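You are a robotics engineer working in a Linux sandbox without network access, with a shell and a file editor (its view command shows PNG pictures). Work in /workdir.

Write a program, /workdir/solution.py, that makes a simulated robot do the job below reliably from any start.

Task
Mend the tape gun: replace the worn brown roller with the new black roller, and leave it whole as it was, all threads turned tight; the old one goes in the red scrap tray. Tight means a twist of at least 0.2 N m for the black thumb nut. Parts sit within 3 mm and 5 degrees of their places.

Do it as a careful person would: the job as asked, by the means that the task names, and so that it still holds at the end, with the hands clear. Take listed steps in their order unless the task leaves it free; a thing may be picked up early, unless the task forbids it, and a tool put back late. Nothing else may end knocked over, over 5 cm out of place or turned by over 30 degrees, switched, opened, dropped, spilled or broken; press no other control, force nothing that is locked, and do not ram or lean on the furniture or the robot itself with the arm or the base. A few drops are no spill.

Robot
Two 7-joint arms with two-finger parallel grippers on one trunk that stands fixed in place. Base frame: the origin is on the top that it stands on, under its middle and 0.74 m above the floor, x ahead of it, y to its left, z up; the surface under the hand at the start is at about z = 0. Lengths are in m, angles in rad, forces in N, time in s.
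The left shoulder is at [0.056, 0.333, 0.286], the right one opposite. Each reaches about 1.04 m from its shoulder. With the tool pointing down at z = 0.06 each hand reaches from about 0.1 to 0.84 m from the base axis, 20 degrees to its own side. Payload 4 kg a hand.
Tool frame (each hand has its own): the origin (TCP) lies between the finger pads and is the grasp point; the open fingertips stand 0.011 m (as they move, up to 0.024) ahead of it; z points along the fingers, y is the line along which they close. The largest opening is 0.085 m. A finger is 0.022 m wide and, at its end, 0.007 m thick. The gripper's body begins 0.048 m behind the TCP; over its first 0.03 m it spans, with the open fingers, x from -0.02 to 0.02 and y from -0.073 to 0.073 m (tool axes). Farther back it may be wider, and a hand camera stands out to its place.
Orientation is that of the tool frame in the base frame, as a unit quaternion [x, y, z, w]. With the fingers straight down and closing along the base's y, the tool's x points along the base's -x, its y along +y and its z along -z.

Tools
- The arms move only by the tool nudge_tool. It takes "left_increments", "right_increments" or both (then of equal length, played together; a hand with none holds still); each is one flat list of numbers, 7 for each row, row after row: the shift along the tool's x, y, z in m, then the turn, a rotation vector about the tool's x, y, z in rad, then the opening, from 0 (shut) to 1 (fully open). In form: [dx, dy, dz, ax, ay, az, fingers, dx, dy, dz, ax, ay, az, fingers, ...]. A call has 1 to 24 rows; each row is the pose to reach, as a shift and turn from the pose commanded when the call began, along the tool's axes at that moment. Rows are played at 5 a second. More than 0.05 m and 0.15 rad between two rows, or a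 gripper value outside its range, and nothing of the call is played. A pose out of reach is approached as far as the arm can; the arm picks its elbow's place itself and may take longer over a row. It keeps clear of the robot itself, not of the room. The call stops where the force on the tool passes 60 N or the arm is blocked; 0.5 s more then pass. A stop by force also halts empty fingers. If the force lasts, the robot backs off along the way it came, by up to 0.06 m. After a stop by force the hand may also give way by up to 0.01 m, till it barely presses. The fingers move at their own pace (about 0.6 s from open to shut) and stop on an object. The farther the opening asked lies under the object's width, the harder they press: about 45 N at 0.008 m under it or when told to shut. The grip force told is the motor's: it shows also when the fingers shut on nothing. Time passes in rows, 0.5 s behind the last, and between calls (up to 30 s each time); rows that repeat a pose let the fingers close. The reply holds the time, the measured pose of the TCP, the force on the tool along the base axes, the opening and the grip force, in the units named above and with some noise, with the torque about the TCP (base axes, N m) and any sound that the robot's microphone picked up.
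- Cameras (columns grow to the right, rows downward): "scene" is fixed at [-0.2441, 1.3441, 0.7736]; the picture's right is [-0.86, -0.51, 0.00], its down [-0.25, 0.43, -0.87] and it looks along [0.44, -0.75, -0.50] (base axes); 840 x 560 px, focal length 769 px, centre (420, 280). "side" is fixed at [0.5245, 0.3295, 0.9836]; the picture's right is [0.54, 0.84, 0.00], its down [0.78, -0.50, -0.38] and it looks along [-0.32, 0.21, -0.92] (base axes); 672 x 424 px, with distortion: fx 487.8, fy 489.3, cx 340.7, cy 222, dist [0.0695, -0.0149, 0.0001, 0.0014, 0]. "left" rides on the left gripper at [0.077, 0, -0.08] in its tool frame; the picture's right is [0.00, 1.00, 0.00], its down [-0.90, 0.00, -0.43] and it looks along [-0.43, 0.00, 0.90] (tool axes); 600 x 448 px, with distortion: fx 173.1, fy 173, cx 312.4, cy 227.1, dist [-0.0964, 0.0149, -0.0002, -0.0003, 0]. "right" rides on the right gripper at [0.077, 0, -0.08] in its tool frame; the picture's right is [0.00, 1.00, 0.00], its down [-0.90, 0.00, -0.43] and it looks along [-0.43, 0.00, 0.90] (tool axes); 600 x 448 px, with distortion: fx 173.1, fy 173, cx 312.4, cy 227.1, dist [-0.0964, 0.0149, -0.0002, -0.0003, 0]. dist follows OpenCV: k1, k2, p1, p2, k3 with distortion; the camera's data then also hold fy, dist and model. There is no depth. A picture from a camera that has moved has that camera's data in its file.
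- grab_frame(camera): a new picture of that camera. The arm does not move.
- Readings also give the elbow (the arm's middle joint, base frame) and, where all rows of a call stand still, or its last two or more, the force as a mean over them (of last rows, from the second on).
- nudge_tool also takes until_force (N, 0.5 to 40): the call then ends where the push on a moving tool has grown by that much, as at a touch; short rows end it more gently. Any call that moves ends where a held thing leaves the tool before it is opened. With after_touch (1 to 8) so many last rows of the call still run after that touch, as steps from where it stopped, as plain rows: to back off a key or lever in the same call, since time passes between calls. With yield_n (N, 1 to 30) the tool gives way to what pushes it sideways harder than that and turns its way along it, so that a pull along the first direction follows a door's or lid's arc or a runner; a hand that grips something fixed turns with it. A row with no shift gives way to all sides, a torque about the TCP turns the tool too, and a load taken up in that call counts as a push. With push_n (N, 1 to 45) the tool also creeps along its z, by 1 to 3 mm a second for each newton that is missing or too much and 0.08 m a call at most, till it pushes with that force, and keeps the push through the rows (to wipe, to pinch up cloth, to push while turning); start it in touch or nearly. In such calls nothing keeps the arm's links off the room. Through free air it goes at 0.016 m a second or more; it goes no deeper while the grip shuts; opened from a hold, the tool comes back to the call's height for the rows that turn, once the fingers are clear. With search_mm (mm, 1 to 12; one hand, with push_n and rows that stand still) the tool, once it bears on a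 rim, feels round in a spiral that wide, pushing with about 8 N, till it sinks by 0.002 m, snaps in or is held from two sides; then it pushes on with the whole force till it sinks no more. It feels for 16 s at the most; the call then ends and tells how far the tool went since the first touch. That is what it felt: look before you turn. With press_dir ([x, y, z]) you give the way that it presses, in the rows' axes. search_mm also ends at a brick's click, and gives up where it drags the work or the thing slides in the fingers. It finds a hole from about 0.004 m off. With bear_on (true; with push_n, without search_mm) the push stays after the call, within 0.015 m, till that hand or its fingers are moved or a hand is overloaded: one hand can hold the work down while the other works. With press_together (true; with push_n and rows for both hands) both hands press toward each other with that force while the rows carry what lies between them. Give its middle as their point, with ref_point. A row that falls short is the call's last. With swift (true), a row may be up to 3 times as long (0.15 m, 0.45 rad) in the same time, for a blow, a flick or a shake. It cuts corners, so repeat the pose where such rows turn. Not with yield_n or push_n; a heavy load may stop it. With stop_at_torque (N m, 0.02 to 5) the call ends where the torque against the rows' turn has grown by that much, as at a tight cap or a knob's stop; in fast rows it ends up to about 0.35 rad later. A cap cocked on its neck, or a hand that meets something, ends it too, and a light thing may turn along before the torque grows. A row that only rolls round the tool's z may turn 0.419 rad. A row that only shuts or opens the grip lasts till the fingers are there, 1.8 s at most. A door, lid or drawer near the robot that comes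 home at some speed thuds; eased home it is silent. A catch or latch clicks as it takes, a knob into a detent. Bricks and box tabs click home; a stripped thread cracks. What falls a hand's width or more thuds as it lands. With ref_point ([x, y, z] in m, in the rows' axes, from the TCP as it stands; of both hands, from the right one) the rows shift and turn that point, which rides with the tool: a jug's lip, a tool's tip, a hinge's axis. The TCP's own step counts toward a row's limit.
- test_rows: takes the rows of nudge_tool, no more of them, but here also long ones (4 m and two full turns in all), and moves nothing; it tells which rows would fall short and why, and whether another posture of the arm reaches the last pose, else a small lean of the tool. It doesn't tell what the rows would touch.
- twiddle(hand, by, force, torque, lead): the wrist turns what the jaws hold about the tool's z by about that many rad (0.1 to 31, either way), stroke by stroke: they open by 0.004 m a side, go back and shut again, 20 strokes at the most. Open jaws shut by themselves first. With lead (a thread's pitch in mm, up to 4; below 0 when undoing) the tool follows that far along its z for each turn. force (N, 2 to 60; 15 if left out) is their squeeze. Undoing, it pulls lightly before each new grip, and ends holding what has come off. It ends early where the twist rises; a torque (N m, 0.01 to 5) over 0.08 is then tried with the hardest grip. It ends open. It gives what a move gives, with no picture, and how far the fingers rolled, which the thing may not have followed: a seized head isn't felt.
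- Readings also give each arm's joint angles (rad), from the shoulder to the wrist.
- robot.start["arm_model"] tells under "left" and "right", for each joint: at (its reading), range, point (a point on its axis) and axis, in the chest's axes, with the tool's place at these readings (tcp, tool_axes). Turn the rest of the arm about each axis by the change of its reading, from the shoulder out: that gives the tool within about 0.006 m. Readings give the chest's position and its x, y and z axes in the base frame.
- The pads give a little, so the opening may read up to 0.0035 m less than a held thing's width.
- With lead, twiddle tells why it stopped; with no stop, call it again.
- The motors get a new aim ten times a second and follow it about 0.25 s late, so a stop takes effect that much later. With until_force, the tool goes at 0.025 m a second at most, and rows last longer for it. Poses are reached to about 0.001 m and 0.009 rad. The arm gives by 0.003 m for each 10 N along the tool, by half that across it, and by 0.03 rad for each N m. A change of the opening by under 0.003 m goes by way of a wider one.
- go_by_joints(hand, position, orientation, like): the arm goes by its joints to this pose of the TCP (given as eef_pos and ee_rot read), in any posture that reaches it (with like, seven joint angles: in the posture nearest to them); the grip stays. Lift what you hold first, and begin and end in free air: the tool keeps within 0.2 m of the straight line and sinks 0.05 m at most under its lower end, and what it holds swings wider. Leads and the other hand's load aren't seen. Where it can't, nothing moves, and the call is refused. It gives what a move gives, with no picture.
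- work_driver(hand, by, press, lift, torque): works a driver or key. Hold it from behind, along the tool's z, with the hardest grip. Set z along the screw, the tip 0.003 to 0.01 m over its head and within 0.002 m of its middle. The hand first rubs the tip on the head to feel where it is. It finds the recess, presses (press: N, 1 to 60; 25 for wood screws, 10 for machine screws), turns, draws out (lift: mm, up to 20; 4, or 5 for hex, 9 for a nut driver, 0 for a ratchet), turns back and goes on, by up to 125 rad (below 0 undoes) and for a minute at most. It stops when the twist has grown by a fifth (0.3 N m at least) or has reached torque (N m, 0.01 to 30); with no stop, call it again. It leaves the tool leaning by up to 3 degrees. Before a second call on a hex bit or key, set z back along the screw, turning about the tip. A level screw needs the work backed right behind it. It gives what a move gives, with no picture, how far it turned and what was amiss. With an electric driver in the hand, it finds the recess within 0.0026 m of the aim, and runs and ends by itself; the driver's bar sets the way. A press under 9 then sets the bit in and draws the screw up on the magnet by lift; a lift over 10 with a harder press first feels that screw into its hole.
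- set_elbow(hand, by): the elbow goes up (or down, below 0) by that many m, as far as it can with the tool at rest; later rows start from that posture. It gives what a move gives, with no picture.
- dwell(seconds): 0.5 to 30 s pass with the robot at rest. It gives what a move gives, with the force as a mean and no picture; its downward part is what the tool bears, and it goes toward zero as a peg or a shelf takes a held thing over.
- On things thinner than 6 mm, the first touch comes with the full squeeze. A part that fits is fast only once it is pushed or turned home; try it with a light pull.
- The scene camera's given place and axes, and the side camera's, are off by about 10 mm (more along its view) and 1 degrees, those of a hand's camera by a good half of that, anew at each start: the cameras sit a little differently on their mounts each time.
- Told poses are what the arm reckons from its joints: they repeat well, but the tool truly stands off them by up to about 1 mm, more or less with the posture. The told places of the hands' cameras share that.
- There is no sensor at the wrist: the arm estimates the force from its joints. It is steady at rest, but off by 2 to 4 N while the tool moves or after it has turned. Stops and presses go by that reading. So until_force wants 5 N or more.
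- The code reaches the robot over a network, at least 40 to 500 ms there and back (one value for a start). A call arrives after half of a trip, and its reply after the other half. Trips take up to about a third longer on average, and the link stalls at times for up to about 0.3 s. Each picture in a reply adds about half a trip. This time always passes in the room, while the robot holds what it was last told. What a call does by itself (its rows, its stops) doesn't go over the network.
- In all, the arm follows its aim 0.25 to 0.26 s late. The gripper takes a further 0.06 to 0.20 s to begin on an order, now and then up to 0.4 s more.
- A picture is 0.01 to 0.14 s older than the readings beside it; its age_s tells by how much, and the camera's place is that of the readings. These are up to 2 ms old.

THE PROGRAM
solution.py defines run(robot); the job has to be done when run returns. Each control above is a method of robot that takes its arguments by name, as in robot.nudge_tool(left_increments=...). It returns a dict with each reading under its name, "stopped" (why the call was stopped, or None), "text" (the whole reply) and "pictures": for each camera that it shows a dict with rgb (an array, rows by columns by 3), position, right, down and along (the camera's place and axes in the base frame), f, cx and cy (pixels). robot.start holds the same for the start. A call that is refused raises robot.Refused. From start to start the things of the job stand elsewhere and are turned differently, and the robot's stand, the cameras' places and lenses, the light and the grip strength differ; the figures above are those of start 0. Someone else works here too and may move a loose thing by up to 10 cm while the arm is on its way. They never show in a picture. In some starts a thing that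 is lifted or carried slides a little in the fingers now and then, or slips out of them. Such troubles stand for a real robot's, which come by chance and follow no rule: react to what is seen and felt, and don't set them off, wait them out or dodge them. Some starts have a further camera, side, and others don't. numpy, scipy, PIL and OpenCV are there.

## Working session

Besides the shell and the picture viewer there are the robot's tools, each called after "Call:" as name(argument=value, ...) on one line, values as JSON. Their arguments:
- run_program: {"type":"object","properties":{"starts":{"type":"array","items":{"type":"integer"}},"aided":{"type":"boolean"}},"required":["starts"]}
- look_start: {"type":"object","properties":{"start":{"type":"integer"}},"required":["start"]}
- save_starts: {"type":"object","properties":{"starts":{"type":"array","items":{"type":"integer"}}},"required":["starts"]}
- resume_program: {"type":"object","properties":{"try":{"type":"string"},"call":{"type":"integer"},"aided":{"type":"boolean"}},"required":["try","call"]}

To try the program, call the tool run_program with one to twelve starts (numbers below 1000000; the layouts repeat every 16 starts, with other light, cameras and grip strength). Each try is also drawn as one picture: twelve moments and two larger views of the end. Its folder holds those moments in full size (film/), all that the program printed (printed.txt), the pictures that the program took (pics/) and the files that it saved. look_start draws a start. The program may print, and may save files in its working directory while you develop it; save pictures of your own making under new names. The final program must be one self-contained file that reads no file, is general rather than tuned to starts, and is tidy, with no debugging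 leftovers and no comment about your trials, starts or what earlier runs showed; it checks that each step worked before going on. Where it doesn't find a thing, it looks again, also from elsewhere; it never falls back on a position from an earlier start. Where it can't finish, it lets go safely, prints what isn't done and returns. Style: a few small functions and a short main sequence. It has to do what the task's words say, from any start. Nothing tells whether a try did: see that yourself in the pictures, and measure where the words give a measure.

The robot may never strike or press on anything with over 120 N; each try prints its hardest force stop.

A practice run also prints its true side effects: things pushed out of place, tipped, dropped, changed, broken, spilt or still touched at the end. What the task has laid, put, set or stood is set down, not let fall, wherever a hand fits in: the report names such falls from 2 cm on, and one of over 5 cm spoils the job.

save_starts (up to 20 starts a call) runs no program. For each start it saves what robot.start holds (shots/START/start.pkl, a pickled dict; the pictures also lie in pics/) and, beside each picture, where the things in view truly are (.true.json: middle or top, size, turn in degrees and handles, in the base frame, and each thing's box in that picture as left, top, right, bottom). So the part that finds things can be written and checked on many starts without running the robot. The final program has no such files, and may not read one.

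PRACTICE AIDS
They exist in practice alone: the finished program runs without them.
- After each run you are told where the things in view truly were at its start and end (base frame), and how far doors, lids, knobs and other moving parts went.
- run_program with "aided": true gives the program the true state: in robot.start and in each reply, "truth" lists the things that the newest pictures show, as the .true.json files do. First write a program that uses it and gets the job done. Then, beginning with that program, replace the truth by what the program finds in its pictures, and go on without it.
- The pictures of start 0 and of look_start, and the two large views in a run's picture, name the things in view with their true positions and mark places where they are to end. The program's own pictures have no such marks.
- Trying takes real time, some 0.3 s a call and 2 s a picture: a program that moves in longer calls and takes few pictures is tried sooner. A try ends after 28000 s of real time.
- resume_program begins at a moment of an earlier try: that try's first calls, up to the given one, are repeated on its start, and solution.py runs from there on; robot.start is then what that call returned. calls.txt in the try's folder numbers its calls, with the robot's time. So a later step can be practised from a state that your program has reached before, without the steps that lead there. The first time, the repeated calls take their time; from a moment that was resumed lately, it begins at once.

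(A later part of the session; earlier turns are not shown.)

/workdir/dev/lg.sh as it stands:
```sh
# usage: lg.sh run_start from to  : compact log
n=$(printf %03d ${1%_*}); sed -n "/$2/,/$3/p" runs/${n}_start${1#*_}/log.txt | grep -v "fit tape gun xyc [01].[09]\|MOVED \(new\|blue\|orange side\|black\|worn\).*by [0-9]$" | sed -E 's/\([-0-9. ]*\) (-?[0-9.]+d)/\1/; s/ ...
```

Call:
run_program(starts=[48,54,56,60,38,28,49,50,51,52,55,58], aided=true)

```text
start 48: the program ran to its end; ended at 1343 s after 972 calls; force stops 0; side effects: none; picture: runs/026_start48/film.png
truly, at the start (base frame, m): orange tape gun middle [0.279, 0.484, 0.036], turned 6.0 degrees; new black roller middle [0.384, 0.752, 0.023], turned -38.0 degrees; blue guard middle [0.203, 0.511, 0.029], turned 6.0 degrees; orange side cover middle [0.209, 0.505, 0.063], turned 6.0 degrees; black thumb nut middle [0.215, 0.548, 0.065], turned 6.0 degrees; black thumb nut middle [0.225, 0.465, 0.065], turned 6.0 degrees; worn brown roller middle [0.194, 0.502, 0.027], turned 6.0 degrees; red scrap tray top [0.256, 0.27, 0.004], turned -102.0 degrees; thermal printer middle [0.31, -0.075, 0.068], turned -90.0 degrees; tape gun leaflet middle [0.576, 0.409, 0.133], turned -105.0 degrees; red scrap tray middle [0.256, 0.27, 0.011], turned -102.0 degrees; green spares tray middle [0.245, 0.718, 0.011], turned -104.0 degrees
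truly, at the end (base frame, m): orange tape gun middle [0.279, 0.484, 0.036], turned 6.0 degrees; new black roller middle [0.195, 0.503, 0.027], turned -18.0 degrees; blue guard middle [0.204, 0.512, 0.029], turned 6.0 degrees; orange side cover middle [0.209, 0.506, 0.063], turned 5.0 degrees; black thumb nut middle [0.216, 0.549, 0.065], turned -6.0 degrees; black thumb nut middle [0.225, 0.466, 0.065], turned -17.0 degrees; worn brown roller middle [0.256, 0.269, 0.027], turned -25.0 degrees; red scrap tray top [0.256, 0.27, 0.004], turned -102.0 degrees; small computer middle [0.295, -0.4, 0.036], turned -90.0 degrees; green spares tray middle [0.245, 0.718, 0.011], turned -104.0 degrees; red scrap tray middle [0.256, 0.27, 0.011], turned -102.0 degrees; tape gun leaflet middle [0.576, 0.409, 0.133], turned -105.0 degrees; thermal printer middle [0.31, -0.075, 0.068], turned -90.0 degrees; postal scale middle [0.3, -0.565, 0.04], turned -90.0 degrees

start 54: the program ran to its end; ended at 1346 s after 953 calls; force stops 0; side effects: none; picture: runs/026_start54/film.png
truly, at the start (base frame, m): orange tape gun middle [0.357, 0.168, 0.036], turned -37.0 degrees; new black roller middle [0.473, 0.466, 0.023], turned -71.0 degrees; blue guard middle [0.322, 0.24, 0.029], turned -37.0 degrees; orange side cover middle [0.322, 0.232, 0.063], turned -37.0 degrees; black thumb nut middle [0.356, 0.259, 0.065], turned -37.0 degrees; black thumb nut middle [0.305, 0.192, 0.065], turned -37.0 degrees; worn brown roller middle [0.309, 0.239, 0.027], turned -37.0 degrees; red scrap tray top [0.109, 0.095, 0.004], turned -159.0 degrees; tape gun leaflet middle [0.534, -0.021, 0.133], turned -134.0 degrees; green spares tray middle [0.508, 0.379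, 0.011], turned -145.0 degrees; red scrap tray middle [0.109, 0.095, 0.011], turned -159.0 degrees
truly, at the end (base frame, m): orange tape gun middle [0.359, 0.167, 0.036], turned -38.0 degrees; new black roller middle [0.311, 0.239, 0.027], turned -124.0 degrees; blue guard middle [0.323, 0.239, 0.029], turned -38.0 degrees; orange side cover middle [0.324, 0.232, 0.063], turned -38.0 degrees; black thumb nut middle [0.358, 0.258, 0.065], turned 38.0 degrees; black thumb nut middle [0.306, 0.191, 0.065], turned -53.0 degrees; worn brown roller middle [0.11, 0.095, 0.027], turned -68.0 degrees; red scrap tray top [0.109, 0.095, 0.004], turned -159.0 degrees; tape gun leaflet middle [0.534, -0.021, 0.133], turned -134.0 degrees; green spares tray middle [0.508, 0.379, 0.011], turned -145.0 degrees; red scrap tray middle [0.109, 0.095, 0.011], turned -159.0 degrees; thermal printer middle [-0.046, -0.202, 0.068], turned -135.0 degrees
screw_on: the thumb nut was not seen where it had been

start 56: the program ran to its end; ended at 1165 s after 1016 calls; force stops 0; side effects: none; picture: runs/026_start56/film.png
truly, at the start (base frame, m): orange tape gun middle [0.247, 0.275, 0.036], turned 1.0 degrees; new black roller middle [0.268, 0.464, 0.027], turned 70.0 degrees; blue guard middle [0.174, 0.31, 0.029], turned 1.0 degrees; orange side cover middle [0.179, 0.303, 0.063], turned 1.0 degrees; black thumb nut middle [0.19, 0.346, 0.065], turned 1.0 degrees; black thumb nut middle [0.191, 0.262, 0.065], turned 1.0 degrees; worn brown roller middle [0.164, 0.301, 0.027], turned 1.0 degrees; red scrap tray top [0.214, 0.063, 0.004], turned -105.0 degrees; red scrap tray middle [0.214, 0.063, 0.011], turned -105.0 degrees; tape gun leaflet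 middle [0.575, 0.356, 0.133], turned -86.0 degrees; green spares tray middle [0.25, 0.492, 0.011], turned -105.0 degrees; thermal printer middle [0.31, -0.275, 0.068], turned -90.0 degrees
truly, at the end (base frame, m): orange tape gun middle [0.247, 0.275, 0.036], turned 0.0 degrees; new black roller middle [0.164, 0.303, 0.027], turned 89.0 degrees; blue guard middle [0.175, 0.311, 0.029], turned 0.0 degrees; orange side cover middle [0.18, 0.304, 0.063], turned 0.0 degrees; black thumb nut middle [0.191, 0.346, 0.065], turned -13.0 degrees; black thumb nut middle [0.191, 0.262, 0.065], turned -19.0 degrees; worn brown roller middle [0.215, 0.065, 0.027], turned 1.0 degrees; red scrap tray top [0.214, 0.063, 0.004], turned -105.0 degrees; red scrap tray middle [0.214, 0.063, 0.011], turned -105.0 degrees; green spares tray middle [0.251, 0.492, 0.011], turned -105.0 degrees; tape gun leaflet middle [0.575, 0.356, 0.133], turned -86.0 degrees
put_on: the fingers met something at the blue guard
put_on: the fingers met something at the blue guard
put_on: the fingers met something at the blue guard
put_on: the fingers met something at the blue guard
put_on: the fingers met something at the blue guard

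start 60: the program ran to its end; ended at 1276 s after 986 calls; force stops 0; side effects: none; picture: runs/026_start60/film.png
truly, at the start (base frame, m): orange tape gun middle [0.312, 0.21, 0.036], turned -52.0 degrees; new black roller middle [0.335, 0.397, 0.023], turned 65.0 degrees; blue guard middle [0.296, 0.289, 0.029], turned -52.0 degrees; orange side cover middle [0.294, 0.281, 0.063], turned -52.0 degrees; black thumb nut middle [0.334, 0.298, 0.065], turned -52.0 degrees; black thumb nut middle [0.268, 0.247, 0.065], turned -52.0 degrees; worn brown roller middle [0.284, 0.292, 0.027], turned -52.0 degrees; red scrap tray top [0.138, 0.087, 0.004], turned -111.0 degrees; tape gun leaflet middle [0.566, 0.05, 0.133], turned -153.0 degrees; green spares tray middle [0.478, 0.371, 0.011], turned -151.0 degrees; red scrap tray middle [0.138, 0.087, 0.011], turned -111.0 degrees
truly, at the end (base frame, m): orange tape gun middle [0.312, 0.211, 0.036], turned -53.0 degrees; new black roller middle [0.284, 0.293, 0.027], turned 58.0 degrees; blue guard middle [0.297, 0.289, 0.029], turned -53.0 degrees; orange side cover middle [0.295, 0.281, 0.063], turned -53.0 degrees; black thumb nut middle [0.335, 0.298, 0.065], turned -61.0 degrees; black thumb nut middle [0.268, 0.248, 0.065], turned -73.0 degrees; worn brown roller middle [0.138, 0.087, 0.027], turned -35.0 degrees; red scrap tray top [0.138, 0.087, 0.004], turned -111.0 degrees; tape gun leaflet middle [0.566, 0.05, 0.133], turned -153.0 degrees; red scrap tray middle [0.138, 0.087, 0.011], turned -111.0 degrees; green spares tray middle [0.478, 0.371, 0.011], turned -151.0 degrees
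put_on: the blue guard does not go onto its pins

start 38: the program ran to its end; ended at 1363 s after 925 calls; force stops 0; side effects: none; picture: runs/026_start38/film.png
truly, at the start (base frame, m): orange tape gun middle [0.357, 0.168, 0.036], turned -37.0 degrees; new black roller middle [0.473, 0.466, 0.023], turned -71.0 degrees; blue guard middle [0.322, 0.24, 0.029], turned -37.0 degrees; orange side cover middle [0.322, 0.232, 0.063], turned -37.0 degrees; black thumb nut middle [0.356, 0.259, 0.065], turned -37.0 degrees; black thumb nut middle [0.305, 0.192, 0.065], turned -37.0 degrees; worn brown roller middle [0.309, 0.239, 0.027], turned -37.0 degrees; red scrap tray top [0.109, 0.095, 0.004], turned -159.0 degrees; tape gun leaflet middle [0.534, -0.021, 0.133], turned -134.0 degrees; green spares tray middle [0.508, 0.379, 0.011], turned -145.0 degrees; red scrap tray middle [0.109, 0.095, 0.011], turned -159.0 degrees
truly, at the end (base frame, m): orange tape gun middle [0.349, 0.158, 0.036], turned -43.0 degrees; new black roller middle [0.308, 0.234, 0.027], turned -127.0 degrees; blue guard middle [0.322, 0.233, 0.029], turned -43.0 degrees; orange side cover middle [0.32, 0.226, 0.063], turned -43.0 degrees; black thumb nut middle [0.357, 0.248, 0.065], turned -56.0 degrees; black thumb nut middle [0.299, 0.187, 0.065], turned -59.0 degrees; worn brown roller middle [0.109, 0.096, 0.027], turned -84.0 degrees; red scrap tray top [0.109, 0.095, 0.004], turned -159.0 degrees; tape gun leaflet middle [0.534, -0.021, 0.133], turned -134.0 degrees; green spares tray middle [0.508, 0.379, 0.011], turned -145.0 degrees; red scrap tray middle [0.109, 0.095, 0.011], turned -159.0 degrees

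start 28: the program ran to its end; ended at 1172 s after 940 calls; force stops 0; side effects: none; picture: runs/026_start28/film.png
truly, at the start (base frame, m): orange tape gun middle [0.312, 0.21, 0.036], turned -52.0 degrees; new black roller middle [0.335, 0.397, 0.023], turned 65.0 degrees; blue guard middle [0.296, 0.289, 0.029], turned -52.0 degrees; orange side cover middle [0.294, 0.281, 0.063], turned -52.0 degrees; black thumb nut middle [0.334, 0.298, 0.065], turned -52.0 degrees; black thumb nut middle [0.268, 0.247, 0.065], turned -52.0 degrees; worn brown roller middle [0.284, 0.292, 0.027], turned -52.0 degrees; red scrap tray top [0.138, 0.087, 0.004], turned -111.0 degrees; tape gun leaflet middle [0.566, 0.05, 0.133], turned -153.0 degrees; green spares tray middle [0.478, 0.371, 0.011], turned -151.0 degrees; red scrap tray middle [0.138, 0.087, 0.011], turned -111.0 degrees
truly, at the end (base frame, m): orange tape gun middle [0.313, 0.21, 0.036], turned -53.0 degrees; new black roller middle [0.286, 0.292, 0.027], turned 56.0 degrees; blue guard middle [0.298, 0.289, 0.029], turned -53.0 degrees; orange side cover middle [0.296, 0.281, 0.063], turned -53.0 degrees; black thumb nut middle [0.336, 0.297, 0.065], turned -62.0 degrees; black thumb nut middle [0.269, 0.247, 0.065], turned -66.0 degrees; worn brown roller middle [0.138, 0.087, 0.027], turned -36.0 degrees; red scrap tray top [0.138, 0.087, 0.004], turned -111.0 degrees; tape gun leaflet middle [0.566, 0.05, 0.133], turned -153.0 degrees; red scrap tray middle [0.138, 0.087, 0.011], turned -111.0 degrees; green spares tray middle [0.478, 0.371, 0.011], turned -151.0 degrees

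start 49: the program crashed; ended at 621 s after 431 calls; force stops 0; side effects: none; picture: runs/026_start49/film.png
truly, at the start (base frame, m): orange tape gun middle [0.335, 0.27, 0.036], turned 0.0 degrees; new black roller middle [0.278, 0.474, 0.027], turned -134.0 degrees; blue guard middle [0.263, 0.305, 0.029], turned 0.0 degrees; orange side cover middle [0.268, 0.299, 0.063], turned 0.0 degrees; black thumb nut middle [0.279, 0.341, 0.065], turned 0.0 degrees; black thumb nut middle [0.279, 0.257, 0.065], turned 0.0 degrees; worn brown roller middle [0.253, 0.297, 0.027], turned 0.0 degrees; red scrap tray top [0.211, 0.065, 0.004], turned -113.0 degrees; red scrap tray middle [0.211, 0.065, 0.011], turned -113.0 degrees; tape gun leaflet middle [0.561, 0.247, 0.133], turned -88.0 degrees; green spares tray middle [0.242, 0.485, 0.011], turned -72.0 degrees; thermal printer middle [0.31, -0.275, 0.068], turned -90.0 degrees
truly, at the end (base frame, m): orange tape gun middle [0.326, 0.266, 0.036], turned 0.0 degrees; new black roller middle [0.278, 0.474, 0.027], turned -134.0 degrees; blue guard middle [0.439, -0.051, 0.025], turned -1.0 degrees; orange side cover middle [0.109, 0.15, 0.008], turned -1.0 degrees; black thumb nut middle [0.209, 0.21, 0.007], turned -19.0 degrees; black thumb nut middle [0.271, 0.17, 0.007], turned -23.0 degrees; worn brown roller middle [0.244, 0.292, 0.027], turned 1.0 degrees; red scrap tray top [0.211, 0.065, 0.004], turned -113.0 degrees; thermal printer middle [0.31, -0.275, 0.068], turned -90.0 degrees; red scrap tray middle [0.211, 0.065, 0.011], turned -113.0 degrees; tape gun leaflet middle [0.561, 0.247, 0.133], turned -88.0 degrees; green plug middle [0.14, -0.361, 0.005], turned 0.0 degrees
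set_aside: test drop
Traceback (most recent call last):
  File "solution.py", line 1308, in run
    _run3(robot)
    ~~~~~^^^^^^^
  File "solution.py", line 1280, in run
    try: _run(_Robot(robot)); log('END',f'rt {_t.time()-_T0:.0f}')
         ~~~~^^^^^^^^^^^^^^^
  File "solution.py", line 1192, in run
    while steps and attempt(bench, *steps[0]):
                    ~~~~~~~^^^^^^^^^^^^^^^^^^
  File "solution.py", line 1249, in f
    r=g(*a,**k)
  File "solution.py", line 1178, in attempt
    step(bench, *things)
    ~~~~^^^^^^^^^^^^^^^^
  File "solution.py", line 1104, in scrap
    turn = bring(bench, part, tray.pose @ floor)
  File "solution.py", line 1090, in bring
    there = carry(bench, part, [goal], SLIGHT)
  File "solution.py", line 1289, in carry
    spots=list(islice(free_places(b,b.old,np.eye(4),b.hand),4))
  File "solution.py", line 801, in free_places
    bench.survey()
    ~~~~~~~~~~~~^^
  File "solution.py", line 717, in survey
    self.headroom = distance_from(areas != np.bincount(areas[areas > 0]).argmax())
                                           ~~~~~~~~~~~~~~~~~~~~~~~~~~~~~~~~~~~~^^
ValueError: attempt to get argmax of an empty sequence

start 50: the program ran to its end; ended at 842 s after 434 calls; force stops 0; side effects: none; picture: runs/026_start50/film.png
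truly, at the start (base frame, m): orange tape gun middle [0.19, 0.078, 0.036], turned -5.0 degrees; new black roller middle [0.144, 0.261, 0.023], turned 107.0 degrees; blue guard middle [0.121, 0.119, 0.029], turned -5.0 degrees; orange side cover middle [0.125, 0.112, 0.063], turned -5.0 degrees; black thumb nut middle [0.14, 0.153, 0.065], turned -5.0 degrees; black thumb nut middle [0.133, 0.069, 0.065], turned -5.0 degrees; worn brown roller middle [0.11, 0.111, 0.027], turned -5.0 degrees; red scrap tray top [0.288, -0.172, 0.004], turned -88.0 degrees; tape gun leaflet middle [0.557, 0.091, 0.133], turned -84.0 degrees; red scrap tray middle [0.288, -0.172, 0.011], turned -88.0 degrees; green spares tray middle [0.264, 0.33, 0.011], turned -92.0 degrees
truly, at the end (base frame, m): orange tape gun middle [0.189, 0.091, 0.036], turned 8.0 degrees; new black roller middle [0.144, 0.261, 0.023], turned 107.0 degrees; blue guard middle [0.32, -0.072, 0.034], turned -66.0 degrees; orange side cover middle [0.339, 0.131, 0.008], turned 8.0 degrees; black thumb nut middle [0.129, -0.029, 0.007], turned -23.0 degrees; black thumb nut middle [0.3, 0.022, 0.007], turned -15.0 degrees; worn brown roller middle [0.104, 0.106, 0.027], turned 12.0 degrees; red scrap tray top [0.288, -0.172, 0.004], turned -88.0 degrees; thermal printer middle [0.31, -0.475, 0.068], turned -90.0 degrees; green spares tray middle [0.264, 0.33, 0.011], turned -92.0 degrees; red scrap tray middle [0.288, -0.172, 0.011], turned -88.0 degrees
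set_aside: test drop
set_aside: the blue guard cannot be brought to a free place
set_aside: the blue guard cannot be brought to a free place
set_aside: the blue guard cannot be brought to a free place
set_aside: the blue guard cannot be brought to a free place
set_aside: the blue guard cannot be brought to a free place
Not done: set aside the blue guard
Not done: scrap the worn roller
Not done: put on the new roller
Not done: put on the blue guard
Not done: put on the side cover
Not done: screw on the thumb nut
Not done: screw on the thumb nut
Not done: tighten the thumb nut
Not done: tighten the thumb nut
Not done: put back the tape gun

start 51: the program ran to its end; ended at 809 s after 435 calls; force stops 0; side effects: none; picture: runs/026_start51/film.png
truly, at the start (base frame, m): orange tape gun middle [0.283, 0.228, 0.036], turned -5.0 degrees; new black roller middle [0.275, 0.444, 0.023], turned -133.0 degrees; blue guard middle [0.214, 0.269, 0.029], turned -5.0 degrees; orange side cover middle [0.219, 0.262, 0.063], turned -5.0 degrees; black thumb nut middle [0.233, 0.303, 0.065], turned -5.0 degrees; black thumb nut middle [0.226, 0.219, 0.065], turned -5.0 degrees; worn brown roller middle [0.203, 0.261, 0.027], turned -5.0 degrees; red scrap tray top [0.195, 0.022, 0.004], turned -85.0 degrees; tape gun leaflet middle [0.523, 0.245, 0.133], turned -90.0 degrees; red scrap tray middle [0.195, 0.022, 0.011], turned -85.0 degrees; green spares tray middle [0.176, 0.444, 0.011], turned -102.0 degrees; thermal printer middle [0.26, -0.325, 0.068], turned -90.0 degrees
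truly, at the end (base frame, m): orange tape gun middle [0.291, 0.24, 0.036], turned 6.0 degrees; new black roller middle [0.275, 0.444, 0.023], turned -133.0 degrees; blue guard middle [0.377, 0.047, 0.009], turned -65.0 degrees; orange side cover middle [0.31, 0.068, 0.008], turned 6.0 degrees; black thumb nut middle [0.2, 0.151, 0.007], turned -21.0 degrees; black thumb nut middle [0.12, 0.15, 0.007], turned -16.0 degrees; worn brown roller middle [0.206, 0.257, 0.027], turned 7.0 degrees; red scrap tray top [0.195, 0.022, 0.004], turned -85.0 degrees; thermal printer middle [0.26, -0.325, 0.068], turned -90.0 degrees; tape gun leaflet middle [0.523, 0.245, 0.133], turned -90.0 degrees; green spares tray middle [0.176, 0.444, 0.011], turned -102.0 degrees; red scrap tray middle [0.195, 0.022, 0.011], turned -85.0 degrees
set_aside: test drop
set_aside: the blue guard cannot be brought to a free place
set_aside: the blue guard cannot be brought to a free place
set_aside: the blue guard cannot be brought to a free place
set_aside: the blue guard cannot be brought to a free place
set_aside: the blue guard cannot be brought to a free place
Not done: set aside the blue guard
Not done: scrap the worn roller
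Not done: put on the new roller
Not done: put on the blue guard
Not done: put on the side cover
Not done: screw on the thumb nut
Not done: screw on the thumb nut
Not done: tighten the thumb nut
Not done: tighten the thumb nut
Not done: put back the tape gun

start 52: the program ran to its end; ended at 887 s after 625 calls; force stops 0; side effects: none; picture: runs/026_start52/film.png
truly, at the start (base frame, m): orange tape gun middle [0.315, -0.115, 0.036], turned -10.0 degrees; new black roller middle [0.115, -0.055, 0.023], turned 86.0 degrees; blue guard middle [0.25, -0.067, 0.029], turned -10.0 degrees; orange side cover middle [0.254, -0.075, 0.063], turned -10.0 degrees; black thumb nut middle [0.272, -0.035, 0.065], turned -10.0 degrees; black thumb nut middle [0.258, -0.118, 0.065], turned -10.0 degrees; worn brown roller middle [0.239, -0.074, 0.027], turned -10.0 degrees; red scrap tray top [0.218, -0.354, 0.004], turned -63.0 degrees; tape gun leaflet middle [0.563, -0.114, 0.133], turned -86.0 degrees; thermal printer middle [0.31, -0.675, 0.068], turned -90.0 degrees; red scrap tray middle [0.218, -0.354, 0.011], turned -63.0 degrees; green spares tray middle [0.21, 0.092, 0.011], turned -83.0 degrees
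truly, at the end (base frame, m): orange tape gun middle [0.327, -0.11, 0.036], turned 9.0 degrees; new black roller middle [0.115, -0.055, 0.023], turned 86.0 degrees; blue guard middle [0.337, 0.118, 0.025], turned 7.0 degrees; orange side cover middle [0.088, 0.04, 0.008], turned 8.0 degrees; black thumb nut middle [0.329, 0.04, 0.007], turned -26.0 degrees; black thumb nut middle [0.32, -0.27, 0.007], turned -60.0 degrees; worn brown roller middle [0.429, 0.164, 0.014], turned 149.0 degrees; red scrap tray top [0.218, -0.354, 0.004], turned -63.0 degrees; tape gun leaflet middle [0.563, -0.114, 0.133], turned -86.0 degrees; green spares tray middle [0.21, 0.092, 0.011], turned -83.0 degrees; red scrap tray middle [0.218, -0.354, 0.011], turned -63.0 degrees
set_aside: test drop
scrap: test drop
scrap: the worn roller was not seen where it had been
scrap: the worn roller was not seen where it had been
scrap: the worn roller was not seen where it had been
scrap: the worn roller was not seen where it had been
scrap: the worn roller was not seen where it had been
Not done: scrap the worn roller
Not done: put on the new roller
Not done: put on the blue guard
Not done: put on the side cover
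Not done: screw on the thumb nut
Not done: screw on the thumb nut
Not done: tighten the thumb nut
Not done: tighten the thumb nut
Not done: put back the tape gun

start 55: the program ran to its end; ended at 1511 s after 1170 calls; force stops 0; side effects: none; picture: runs/026_start55/film.png
truly, at the start (base frame, m): orange tape gun middle [0.234, 0.171, 0.036], turned -5.0 degrees; new black roller middle [0.386, 0.324, 0.023], turned 98.0 degrees; blue guard middle [0.165, 0.213, 0.029], turned -5.0 degrees; orange side cover middle [0.17, 0.206, 0.063], turned -5.0 degrees; black thumb nut middle [0.184, 0.247, 0.065], turned -5.0 degrees; black thumb nut middle [0.177, 0.163, 0.065], turned -5.0 degrees; worn brown roller middle [0.155, 0.205, 0.027], turned -5.0 degrees; red scrap tray top [0.219, -0.036, 0.004], turned -94.0 degrees; red scrap tray middle [0.219, -0.036, 0.011], turned -94.0 degrees; tape gun leaflet middle [0.604, 0.228, 0.133], turned -86.0 degrees; green spares tray middle [0.256, 0.394, 0.011], turned -96.0 degrees
truly, at the end (base frame, m): orange tape gun middle [0.236, 0.173, 0.036], turned -6.0 degrees; new black roller middle [0.157, 0.208, 0.027], turned -175.0 degrees; blue guard middle [0.168, 0.215, 0.029], turned -6.0 degrees; orange side cover middle [0.172, 0.208, 0.063], turned -6.0 degrees; black thumb nut middle [0.187, 0.249, 0.065], turned -13.0 degrees; black thumb nut middle [0.179, 0.166, 0.065], turned -72.0 degrees; worn brown roller middle [0.221, -0.037, 0.027], turned -156.0 degrees; red scrap tray top [0.219, -0.036, 0.004], turned -94.0 degrees; green spares tray middle [0.256, 0.394, 0.011], turned -96.0 degrees; red scrap tray middle [0.219, -0.036, 0.011], turned -94.0 degrees
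set_aside: test drop
scrap: test drop
put_on: test drop
screw_on: test drop

start 58: the program crashed; ended at 1076 s after 652 calls; force stops 0; side effects: none; picture: runs/026_start58/film.png
truly, at the start (base frame, m): orange tape gun middle [0.286, 0.47, 0.036], turned 1.0 degrees; new black roller middle [0.406, 0.624, 0.023], turned 14.0 degrees; blue guard middle [0.214, 0.504, 0.029], turned 1.0 degrees; orange side cover middle [0.219, 0.497, 0.063], turned 1.0 degrees; black thumb nut middle [0.229, 0.54, 0.065], turned 1.0 degrees; black thumb nut middle [0.231, 0.456, 0.065], turned 1.0 degrees; worn brown roller middle [0.204, 0.495, 0.027], turned 1.0 degrees; red scrap tray top [0.297, 0.248, 0.004], turned -66.0 degrees; thermal printer middle [0.31, -0.075, 0.068], turned -90.0 degrees; tape gun leaflet middle [0.56, 0.41, 0.133], turned -89.0 degrees; red scrap tray middle [0.297, 0.248, 0.011], turned -66.0 degrees; green spares tray middle [0.235, 0.699, 0.011], turned -65.0 degrees; green plug middle [0.14, -0.161, 0.005], turned 0.0 degrees
truly, at the end (base frame, m): orange tape gun middle [0.309, 0.494, 0.036], turned 9.0 degrees; new black roller middle [0.406, 0.624, 0.023], turned 14.0 degrees; blue guard middle [0.417, 0.709, 0.025], turned 9.0 degrees; orange side cover middle [0.049, 0.619, 0.008], turned 9.0 degrees; black thumb nut middle [0.13, 0.59, 0.007], turned -17.0 degrees; black thumb nut middle [0.13, 0.661, 0.007], turned -14.0 degrees; worn brown roller middle [0.375, 0.346, 0.014], turned -35.0 degrees; red scrap tray top [0.297, 0.248, 0.004], turned -66.0 degrees; red scrap tray middle [0.297, 0.248, 0.011], turned -66.0 degrees; tape gun leaflet middle [0.563, 0.402, 0.133], turned -90.0 degrees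; small computer middle [0.295, -0.4, 0.036], turned -90.0 degrees; green spares tray middle [0.235, 0.699, 0.011], turned -65.0 degrees; thermal printer middle [0.31, -0.075, 0.068], turned -90.0 degrees; postal scale middle [0.3, -0.565, 0.04], turned -90.0 degrees
set_aside: the fingers met something at the tape gun
set_aside: test drop
set_aside: the blue guard cannot be brought to a free place
set_aside: the blue guard cannot be brought to a free place
set_aside: the blue guard cannot be brought to a free place
scrap: test drop
Traceback (most recent call last):
  File "solution.py", line 1308, in run
    _run3(robot)
    ~~~~~^^^^^^^
  File "solution.py", line 1280, in run
    try: _run(_Robot(robot)); log('END',f'rt {_t.time()-_T0:.0f}')
         ~~~~^^^^^^^^^^^^^^^
  File "solution.py", line 1192, in run
    while steps and attempt(bench, *steps[0]):
                    ~~~~~~~^^^^^^^^^^^^^^^^^^
  File "solution.py", line 1249, in f
    r=g(*a,**k)
  File "solution.py", line 1178, in attempt
    step(bench, *things)
    ~~~~^^^^^^^^^^^^^^^^
  File "solution.py", line 1104, in scrap
    turn = bring(bench, part, tray.pose @ floor)
  File "solution.py", line 1093, in bring
    set_aside(bench, part, hand)
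    ~~~~~~~~~^^^^^^^^^^^^^^^^^^^
  File "solution.py", line 1082, in set_aside
    if not upright(part.pose) and shift(bench, part, hand, lying=True) and shift(bench, part, taker):
                                                                           ~~~~~^^^^^^^^^^^^^^^^^^^^
  File "solution.py", line 1065, in shift
    places = list(free_places(bench, part, part.resting(part.pose) if lying else np.eye(4), taker))
  File "solution.py", line 801, in free_places
    bench.survey()
    ~~~~~~~~~~~~^^
  File "solution.py", line 717, in survey
    self.headroom = distance_from(areas != np.bincount(areas[areas > 0]).argmax())
                                           ~~~~~~~~~~~~~~~~~~~~~~~~~~~~~~~~~~~~^^
ValueError: attempt to get argmax of an empty sequence
```

```bash
cd /workdir; W=150 sh dev/lg.sh 26_54 "STEP tighten" "STEP put_back" | grep -v "fit tape" | tr '\n' ';' | sed -E 's/\[[0-9]+ [0-9]+s\] +//g; s/PRESS //g' | cut -c1-5000; echo; W=170 sh dev/lg.sh 26_54 "STEP screw_on" "STEP tighten" | grep -v "fit tape" | head -50
```

```text
STEP tighten thumb nut rt 2032;89.5 21.4 -0.13 rel -157;89.4 23.4 0.0 rel -157;89.4 21.0 0.08 rel -157;89.2 24.3 -0.06 rel -166;88.7 21.0 -0.02 rel -175;88.5 27.0 0.04 rel 176;88.4 19.1 0.11 rel 167;88.2 22.1 0.01 rel 158;88.3 24.6 0.1 rel 149;88.1 21.5 -0.08 rel 139;88.0 21.8 -0.02 rel 131;87.8 23.6 0.05 rel 122;87.2 21.7 0.13 rel 113;WRENCH (1,) False -36.8d err (-0.0 -0.1 0.5) true 76d 0;88.8 19.9 -0.09 rel 112;88.8 20.8 -0.08 rel 112;88.6 23.2 -0.07 rel 112;88.4 24.2 -0.11 rel 103;88.2 21.2 0.0 rel 94;88.2 22.3 0.09 rel 85;87.9 24.5 0.11 rel 76;87.7 21.5 -0.03 rel 67;87.4 21.0 0.08 rel 58;87.1 23.0 0.03 rel 49;86.9 21.3 0.12 rel 40;86.5 24.0 0.19 rel 31;86.2 19.2 0.09 rel 22;WRENCH (1,) False -36.4d err (-0.0 0.1 0.5) true -14d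 0;88.7 19.5 -0.03 rel 22;88.7 20.4 -0.06 rel 22;88.6 23.5 -0.03 rel 22;88.4 23.4 0.02 rel 13;87.9 21.8 0.06 rel 4;87.7 22.6 -0.03 rel -5;87.5 19.9 0.0 rel -14;87.1 25.0 -0.01 rel -23;86.9 23.0 -0.01 rel -32;86.7 20.5 0.1 rel -41;86.6 24.7 0.04 rel -50;86.7 21.0 0.07 rel -59;86.6 22.5 0.0 rel -68;WRENCH (1,) False -35.8d err (-0.0 -0.4 0.5) true -104d 0;89.0 19.1 -0.13 rel -68;88.9 24.7 -0.03 rel -68;88.8 20.0 -0.09 rel -68;88.6 26.1 0.07 rel -77;88.3 18.1 0.01 rel -86;88.0 23.8 0.02 rel -95;87.8 22.8 -0.01 rel -103;87.6 20.2 0.19 rel -113;87.1 23.4 0.04 rel -122;86.6 23.0 0.19 rel -131;86.4 22.5 0.03 rel -139;86.2 20.1 0.04 rel -149;85.8 22.3 -0.01 rel -158;WRENCH (1,) False -36.3d err (-0.3 -0.6 0.5) true 166d 0;88.4 19.1 -0.09 rel -157;88.3 23.2 -0.05 rel -158;88.3 21.9 0.01 rel -157;88.3 24.2 0.09 rel -166;88.1 21.3 0.07 rel -176;88.0 25.8 0.1 rel 176;87.6 18.7 0.04 rel 167;87.5 24.4 0.08 rel 158;87.3 20.4 0.01 rel 148;86.9 24.0 -0.04 rel 140;86.7 21.6 0.04 rel 130;86.6 23.5 0.02 rel 121;86.4 20.3 -0.05 rel 113;WRENCH (1,) False -36.0d err (0.1 -0.6 1.5) true 77d 0;89.0 20.7 -0.15 rel 112;88.8 22.8 -0.07 rel 112;88.7 23.8 0.08 rel 112;88.6 23.4 0.12 rel 104;88.3 22.7 0.19 rel 95;88.1 21.3 0.27 rel 87;87.8 20.5 0.43 rel 79;MOVED orange tape gun [0.356, 0.168, 0.036] -42.0 0 by 8;87.7 20.8 0.43 rel 77;WRENCH (1,) True -42.3d err (0.2 -0.5 1.5) true 34d 0;STEP tighten thumb nut rt 2482;88.9 20.4 0.09 rel 112;88.8 24.1 0.05 rel 112;88.8 23.8 0.02 rel 112;88.8 21.5 0.01 rel 103;88.7 23.7 0.13 rel 94;88.7 21.3 0.04 rel 85;88.5 25.3 0.13 rel 76;88.3 21.9 0.12 rel 67;88.1 22.6 0.09 rel 58;88.0 23.5 0.28 rel 49;87.8 23.5 0.1 rel 40;87.7 18.7 0.01 rel 31;87.4 23.6 0.04 rel 22;WRENCH (1,) False -42.8d err (-0.7 0.4 0.5) true -20d 0;89.0 21.6 0.04 rel 22;89.0 26.7 0.03 rel 22;89.0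 22.0 0.0 rel 22;88.8 22.3 0.04 rel 13;88.8 21.8 0.09 rel 4;88.7 20.9 0.03 rel -5;88.5 22.8 0.07 rel -14;88.3 24.7 0.14 rel -23;88.4 21.5 0.17 rel -32;88.3 20.4 0.16 rel -41;88.1 24.6 0.19 rel -50;88.0 20.8 0.12 rel -59;87.6 26.9 0.11 rel -68;WRENCH (1,) False -42.9d err (-0.3 -0.3 0.5) true -110d 0;88.3 23.0 0.03 rel -67;88.2 23.6 0.04 rel -67;88.2 19.3 -0.03 rel -67;88.1 26.3 0.03 rel -76;88.0 19.9 -0.02 rel -85;87.8 26.5 0.14 rel -94;87.6 22.5 -0.03 rel -103;87.5 24.4 0.0 rel -112;87.4 20.1 0.14 rel -121;87.3 23.0 0.09 rel -130;87.1 22.3 0.21 rel -139;86.7 23.6 0.08 rel -148;86.5 22.0 0.23 rel -157;WRENCH (1,) False -43.1d err (-1.1 0.8 0.5) true 160d 0;88.2 20.4 -0.02 rel -157;88.2 22.8 0.12 rel -157;88.2 23.3 0.08 rel -157;88.0 21.1 -0.1 rel -166;88.0 24.4 0.01 rel -175;87.7 21.4 0.01 rel 176;87.6 26.1 0.08 rel 167;87.4 20.6 -0.06 rel 158;87.3 22.6 0.08 rel 149;87.1 23.0 0.01 rel 140;86.9 22.9 0.26 rel 131;86.6 22.8 0.25 rel 122;86.3 22.5 0.08 rel 113;WRENCH (1,) False -43.2d err (-0.3 0.5 0.5) true 70d 0;89.0 20.8 0.05 rel 112;89.0 24.6 0.11 rel 112;89.0 24.6 0.09 rel 112;88.8 23.5 0.08 rel 103;88.6 21.0 -0.07 rel 95;88.5 24.3 0.08 rel 85;88.3 19.7 0.16 rel 77;88.1 23.4 0.18 rel 67;87.6 25.5 0.19 rel 58;87.5 21.0 0.06 rel 49;87.3 23.6 0.15 rel 40;87.2 21.2 0.16 rel 32;87.0 23.6 0.02 rel 22;WRENCH (1,) False -43.2d err (-0.7 0.5 1.5) true -21d 0;88.9 23.5 0.06 rel 22;88.9 21.4 0.13 rel 22;88.9 20.3 0.12 rel 22;88.8 26.1 0.2 rel 14;88.6 21.8 0.09 rel 5;88.4 21.4 0.29 rel -3;88.1 23.0 0.55 rel -11;MOVED orange tape gun [0.354, 0.164, 0.036] -47.0 0 by 5;87.8 19.1 0.55 rel -15;WRENCH (1,) True -48.4d err (0.0 0.9 1.5) true -63d 0;STEP put_back tape gun rt 2938;

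[437 693s] STEP screw_on thumb nut rt 1353
[442 700s] p135 fit thumb nut xy 1.00 -31.7d err (-0.0 -0.6 -0.5) true -55d 0 
[444 702s] p136 fit thumb nut xy 1.00 -31.7d err (-0.2 -0.2 -0.5) true -55d 0 
[447 707s] TAKE -31.7d err (-1.2 -0.2 -0.5) true -54d 2 tool (250.3 139.6 27.3) h -77 lean -0 w 0.024 g 34.5
[448 712s] CARRY thumb nut 1 goals -> 106.5d tilt 0.1 err (-0.5 0.1 -0.2) true 84d 2 h 61 lean -0
[449 712s] p137 fit thumb nut xzb 0.82 106.5d tilt 0.5 err (-0.6 0.9 1.8) true 84d 2 
[451 715s] p138 fit thumb nut xzb 0.78 106.8d tilt 0.5 err (-1.1 0.7 0.9) true 85d 2 
[454 719s] call {'until_force': 5} (352.2 262.1 97.6) F [1.5, -0.3, 1.0] T -0.05 w 0.024 33.8 STOP 
[455 724s] call {'push_n': 8, 'search_mm': 3} (349.4 263.5 91.6) F [0.7, 0.0, 0.7] T 0.05 w 0.024 34.9 STOP ['the left tool went since the first touch: [-0.0031, 0.0013, 
[455 724s] FEED True 107.0d tilt 0.4 err (-0.8 0.9 1.0) true 85d 0 tool (349.4 263.5 91.6) h 62 lean -1 w 0.024 g 34.9
[456 725s] call {'until_force': 6} (349.4 263.5 91.6) F [0.1, -0.1, -0.1] T -0.01 w 0.024 34.5 STOP 
[456 725s] SLIDE_HOME True 106.9d tilt 0.4 err (-0.8 0.9 1.0) true 85d 0 tool (349.4 263.5 91.6) h 62 lean -1 w 0.024 g 34.5
[459 728s] p139 fit thumb nut xyz 0.93 -27.6d err (-0.1 0.2 0.9) true 85d 0 
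[523 838s] p161 fit thumb nut xyz 0.90 -31.8d err (-0.6 -1.1 -0.2) true 171d 0 
[523 838s] STEP screw_on thumb nut rt 1661
[528 846s] p162 fit thumb nut xy 1.00 -28.6d err (-0.7 -0.6 -0.5) true -51d 0 
[529 848s] MOVED black thumb nut [0.454, 0.302, 0.007] -57.0 0 by 77
[530 848s] p163 fit thumb nut xy 0.00 -28.6d err (-72.7 27.4 -0.5) true -57d 0 
[536 856s] p165 fit thumb nut xyz 0.07 -31.8d err (-45.2 -72.6 13.8) true 171d 0 
[536 856s] p165 fit thumb nut xy 1.00 15.0d err (-0.0 -0.1 -0.5) true -57d 0 
[536 856s] p165 fit thumb nut xy 1.00 30.0d err (-0.0 -0.1 -0.5) true -57d 0 
[536 856s] !! screw_on: the thumb nut was not seen where it had been
[541 861s] p166 fit thumb nut xy 1.00 15.0d err (-0.0 0.0 -0.5) true -57d 0 
[543 863s] p167 fit thumb nut xy 1.00 15.0d err (-0.0 -0.4 -0.5) true -57d 0 
[546 868s] TAKE 15.0d err (-0.0 -0.4 -0.5) true -55d 0 tool (453.9 301.6 26.8) h 15 lean -0 w 0.0244 g 35.6
[547 871s] CARRY thumb nut 1 goals -> 58.2d tilt 0.1 err (-0.5 0.3 -0.3) true -12d 1 h 58 lean -0
[548 871s] p168 fit thumb nut xzb 0.82 58.2d tilt 0.6 err (-0.6 0.2 0.6) true -12d 1 
[550 874s] p169 fit thumb nut xzb 0.86 58.2d tilt 0.8 err (0.0 0.9 0.6) true -12d 1 
[553 879s] FEED True 57.7d tilt 0.2 err (-0.5 0.4 1.5) true -12d 0 tool (307.7 192.8 91.7) h 58 lean -1 w 0.0244 g 35.7
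[554 880s] call {'until_force': 6} (307.7 192.8 91.6) F [0.1, -0.3, -0.3] T -0.15 w 0.0244 35.7 STOP 
[554 880s] SLIDE_HOME True 57.6d tilt 0.2 err (-0.5 0.4 1.4) true -12d 0 tool (307.7 192.8 91.6) h 58 lean -1 w 0.0244 g 35.7
[557 883s] p170 fit thumb nut xyz 1.00 -32.4d err (-0.1 0.0 1.2) true -12d 0 
[621 994s] p192 fit thumb nut xyz 0.98 -36.4d err (-0.3 0.4 1.1) true 76d 0 
[621 994s] STEP tighten thumb nut rt 2032
```

```bash
cd /workdir && W=210 sh dev/lg.sh 26_56 "STEP put_on blue" "STEP put_on side" | head -40; echo; W=230 sh dev/lg.sh 26_60 "STEP put_on blue" "STEP put_on side" | head -60
```

```text
[421 561s] STEP put_on blue guard rt 1151
[426 566s] p132 fit blue guard xyc 0.89 8.2d err (0.9 -1.5 0.2) true 9d 0 
[428 567s] p133 fit blue guard xyc 0.89 8.1d err (0.9 -1.8 0.2) true 9d 0 
[430 570s] call {'until_force': 8} (431.8 58.0 71.0) F [1.7, 2.1, 2.4] T -0.09 w 0.0517 0.0 STOP 
[430 570s] !! put_on: the fingers met something at the blue guard
[435 574s] p134 fit blue guard xyc 0.90 8.0d err (0.6 -0.7 0.2) true 9d 0 
[437 575s] p135 fit blue guard xyc 0.89 8.0d err (0.8 -0.7 0.2) true 9d 0 
[439 578s] call {'until_force': 8} (431.0 58.4 68.6) F [0.4, 0.2, 1.3] T -0.09 w 0.0517 0.0 STOP 
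[439 578s] !! put_on: the fingers met something at the blue guard
[444 581s] p136 fit blue guard xyc 0.87 8.8d err (0.6 -1.0 0.2) true 9d 0 
[446 583s] p137 fit blue guard xyc 0.89 8.7d err (0.8 -1.0 0.2) true 9d 0 
[448 585s] call {'until_force': 8} (433.2 57.1 70.6) F [0.2, -0.4, 3.2] T -0.06 w 0.0517 0.4 STOP 
[448 585s] !! put_on: the fingers met something at the blue guard
[453 589s] p138 fit blue guard xyc 0.86 8.7d err (0.6 -0.9 0.2) true 9d 0 
[455 590s] p139 fit blue guard xyc 0.91 8.6d err (0.7 -1.5 0.2) true 9d 0 
[457 593s] call {'until_force': 8} (432.4 55.9 70.8) F [0.0, 1.2, 3.0] T -0.01 w 0.0517 0.7 STOP 
[457 593s] !! put_on: the fingers met something at the blue guard
[462 596s] p140 fit blue guard xyc 0.87 8.7d err (1.1 -1.1 0.2) true 9d 0 
[464 597s] p141 fit blue guard xyc 0.92 8.6d err (1.2 -1.0 0.2) true 9d 0 
[466 600s] call {'until_force': 8} (433.2 57.8 70.4) F [0.0, 0.8, 1.8] T -0.12 w 0.0517 0.1 STOP 
[466 600s] !! put_on: the fingers met something at the blue guard
[471 603s] p142 fit blue guard xyc 0.88 8.8d err (1.2 -0.7 0.2) true 9d 0 
[473 605s] p143 fit blue guard xyc 0.91 8.6d err (1.3 -1.0 0.2) true 9d 0 
[476 608s] TAKE 8.6d err (-0.7 -0.0 0.2) true 10d 0 tool (432.4 56.6 64.3) h 8 lean -0 w 0.0401 g 32.5
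[477 612s] CARRY blue guard 1 goals -> 8.3d tilt 0.1 err (-0.6 -0.3 -0.5) true 10d 0 h 8 lean -0
[478 612s] p144 fit blue guard xzb 0.62 8.3d tilt 0.2 err (-0.6 -0.3 -2.2) true 10d 0 
[480 614s] p145 fit blue guard xzb 0.57 8.3d tilt 0.3 err (-1.0 -0.1 -2.2) true 10d 0 
[483 617s] FEED True 8.3d tilt 0.6 err (-0.4 -0.2 -1.6) true 10d 1 tool (215.8 283.1 132.2) h 8 lean 0 w 0.0401 g 32.3
[484 617s] p146 fit blue guard xzb 0.63 8.3d tilt 0.6 err (-0.8 -0.3 -2.6) true 10d 1 
[485 619s] call {'until_force': 6} (215.5 283.4 119.2) F [0.1, 1.4, -0.7] T -0.04 w 0.0401 32.6 STOP 
[486 619s] p147 fit blue guard xzb 0.58 8.1d tilt 0.5 err (-1.5 -0.1 -3.1) true 10d 1 
[487 624s] SLIDE_HOME True 8.1d tilt 0.3 err (-1.2 0.1 -3.0) true 10d 1 tool (215.8 282.7 70.3) h 8 lean 0 w 0.0401 g 31.9
[490 626s] p148 fit blue guard xyz 0.90 8.6d err (0.8 -0.5 -0.4) true 9d 0 
[490 626s] STEP put_on side cover rt 1267

[393 577s] STEP put_on blue guard rt 1120
[398 582s] p123 fit blue guard xyc 0.98 -43.8d err (0.2 -0.5 0.2) true -44d 0 
[400 584s] p124 fit blue guard xyc 0.99 -44.0d err (0.1 0.1 0.2) true -44d 0 
[403 588s] TAKE -44.0d err (0.1 0.1 0.2) true -43d 0 tool (29.6 149.4 64.3) h 136 lean 0 w 0.0401 g 46.5
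[404 592s] CARRY blue guard 1 goals -> -44.3d tilt 0.7 err (-0.7 -0.4 -0.7) true -44d 1 h 136 lean -0
[405 592s] p125 fit blue guard xzb 0.89 -44.3d tilt 0.9 err (-0.3 0.2 0.1) true -44d 1 
[407 594s] p126 fit blue guard xzb 0.93 -44.3d tilt 0.2 err (-0.7 0.3 0.7) true -44d 0 
[410 598s] FEED True -44.3d tilt 0.3 err (-1.1 0.5 0.7) true -44d 0 tool (281.2 280.2 129.5) h 136 lean 0 w 0.0401 g 47.3
[411 598s] p127 fit blue guard xzb 0.90 -44.3d tilt 0.1 err (-1.4 0.7 0.9) true -44d 0 
[412 600s] call {'until_force': 6} (281.7 279.6 119.5) F [1.8, -1.6, 1.1] T -0.03 w 0.0401 47.3 STOP 
[413 600s] p128 fit blue guard xzb 0.90 -44.3d tilt 0.5 err (-1.8 1.3 0.7) true -44d 1 
[414 602s] call {'until_force': 10} (281.9 280.5 119.0) F [-0.2, 1.8, 1.1] T 0.02 w 0.0401 46.7 STOP 
[415 602s] p129 fit blue guard xzb 0.95 -44.2d tilt 1.2 err (-1.3 0.6 1.2) true -44d 1 
[416 604s] call {'until_force': 15} (281.8 280.6 118.9) F [0.1, -1.0, 2.7] T -0.03 w 0.0401 47.0 STOP 
[416 604s] SLIDE_HOME False -44.2d tilt 1.2 err (-1.3 0.8 1.1) true -44d 1 tool (281.8 280.6 118.9) h 136 lean 0 w 0.0401 g 47.0
[430 625s] CARRY blue guard 32 goals -> -43.9d tilt 0.2 err (-0.9 0.8 1.3) true -44d 0 h 136 lean 1
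[431 625s] p133 fit blue guard xzb 0.88 -43.9d tilt 1.7 err (-0.2 1.2 0.3) true -44d 0 
[434 631s] call {'until_force': 5} (280.9 -71.0 65.0) F [-0.5, -0.7, -0.2] T 0.07 w 0.0401 46.6 STOP 
[437 634s] p134 fit blue guard xyc 0.81 -43.5d err (-0.8 0.2 0.2) true -43d 0 
[437 634s] !! put_on: the blue guard does not go onto its pins
[443 642s] p135 fit blue guard xyc 0.93 -43.6d err (-1.0 -0.1 0.2) true -43d 0 
[445 643s] p136 fit blue guard xyc 0.87 -43.5d err (-1.0 -0.1 0.2) true -43d 0 
[448 648s] TAKE -43.5d err (-1.0 -0.1 0.2) true -43d 0 tool (279.1 -70.5 64.1) h -44 lean 0 w 0.0401 g 47.4
[449 653s] CARRY blue guard 1 goals -> -43.9d tilt 0.6 err (-0.3 -0.6 0.3) true -43d 1 h -44 lean -0
[450 653s] p137 fit blue guard xzb 0.80 -43.9d tilt 1.1 err (-0.5 -0.4 0.7) true -43d 1 
[452 655s] p138 fit blue guard xzb 0.85 -43.8d tilt 0.2 err (-0.3 -0.1 -0.2) true -43d 1 
[455 658s] FEED True -43.9d tilt 0.2 err (0.1 0.4 0.6) true -43d 1 tool (279.4 282.2 130.1) h -44 lean 1 w 0.0401 g 47.1
[456 658s] p139 fit blue guard xzb 0.86 -43.9d tilt 0.2 err (0.1 0.4 0.8) true -43d 1 
[458 665s] SLIDE_HOME True -44.1d tilt 0.2 err (0.1 -0.2 0.6) true -44d 1 tool (279.4 282.6 67.9) h -44 lean 1 w 0.0401 g 47.2
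[461 669s] p140 fit blue guard xyz 0.87 -43.8d err (-1.3 0.5 -1.6) true -44d 0 
[461 669s] STEP put_on side cover rt 1295
```

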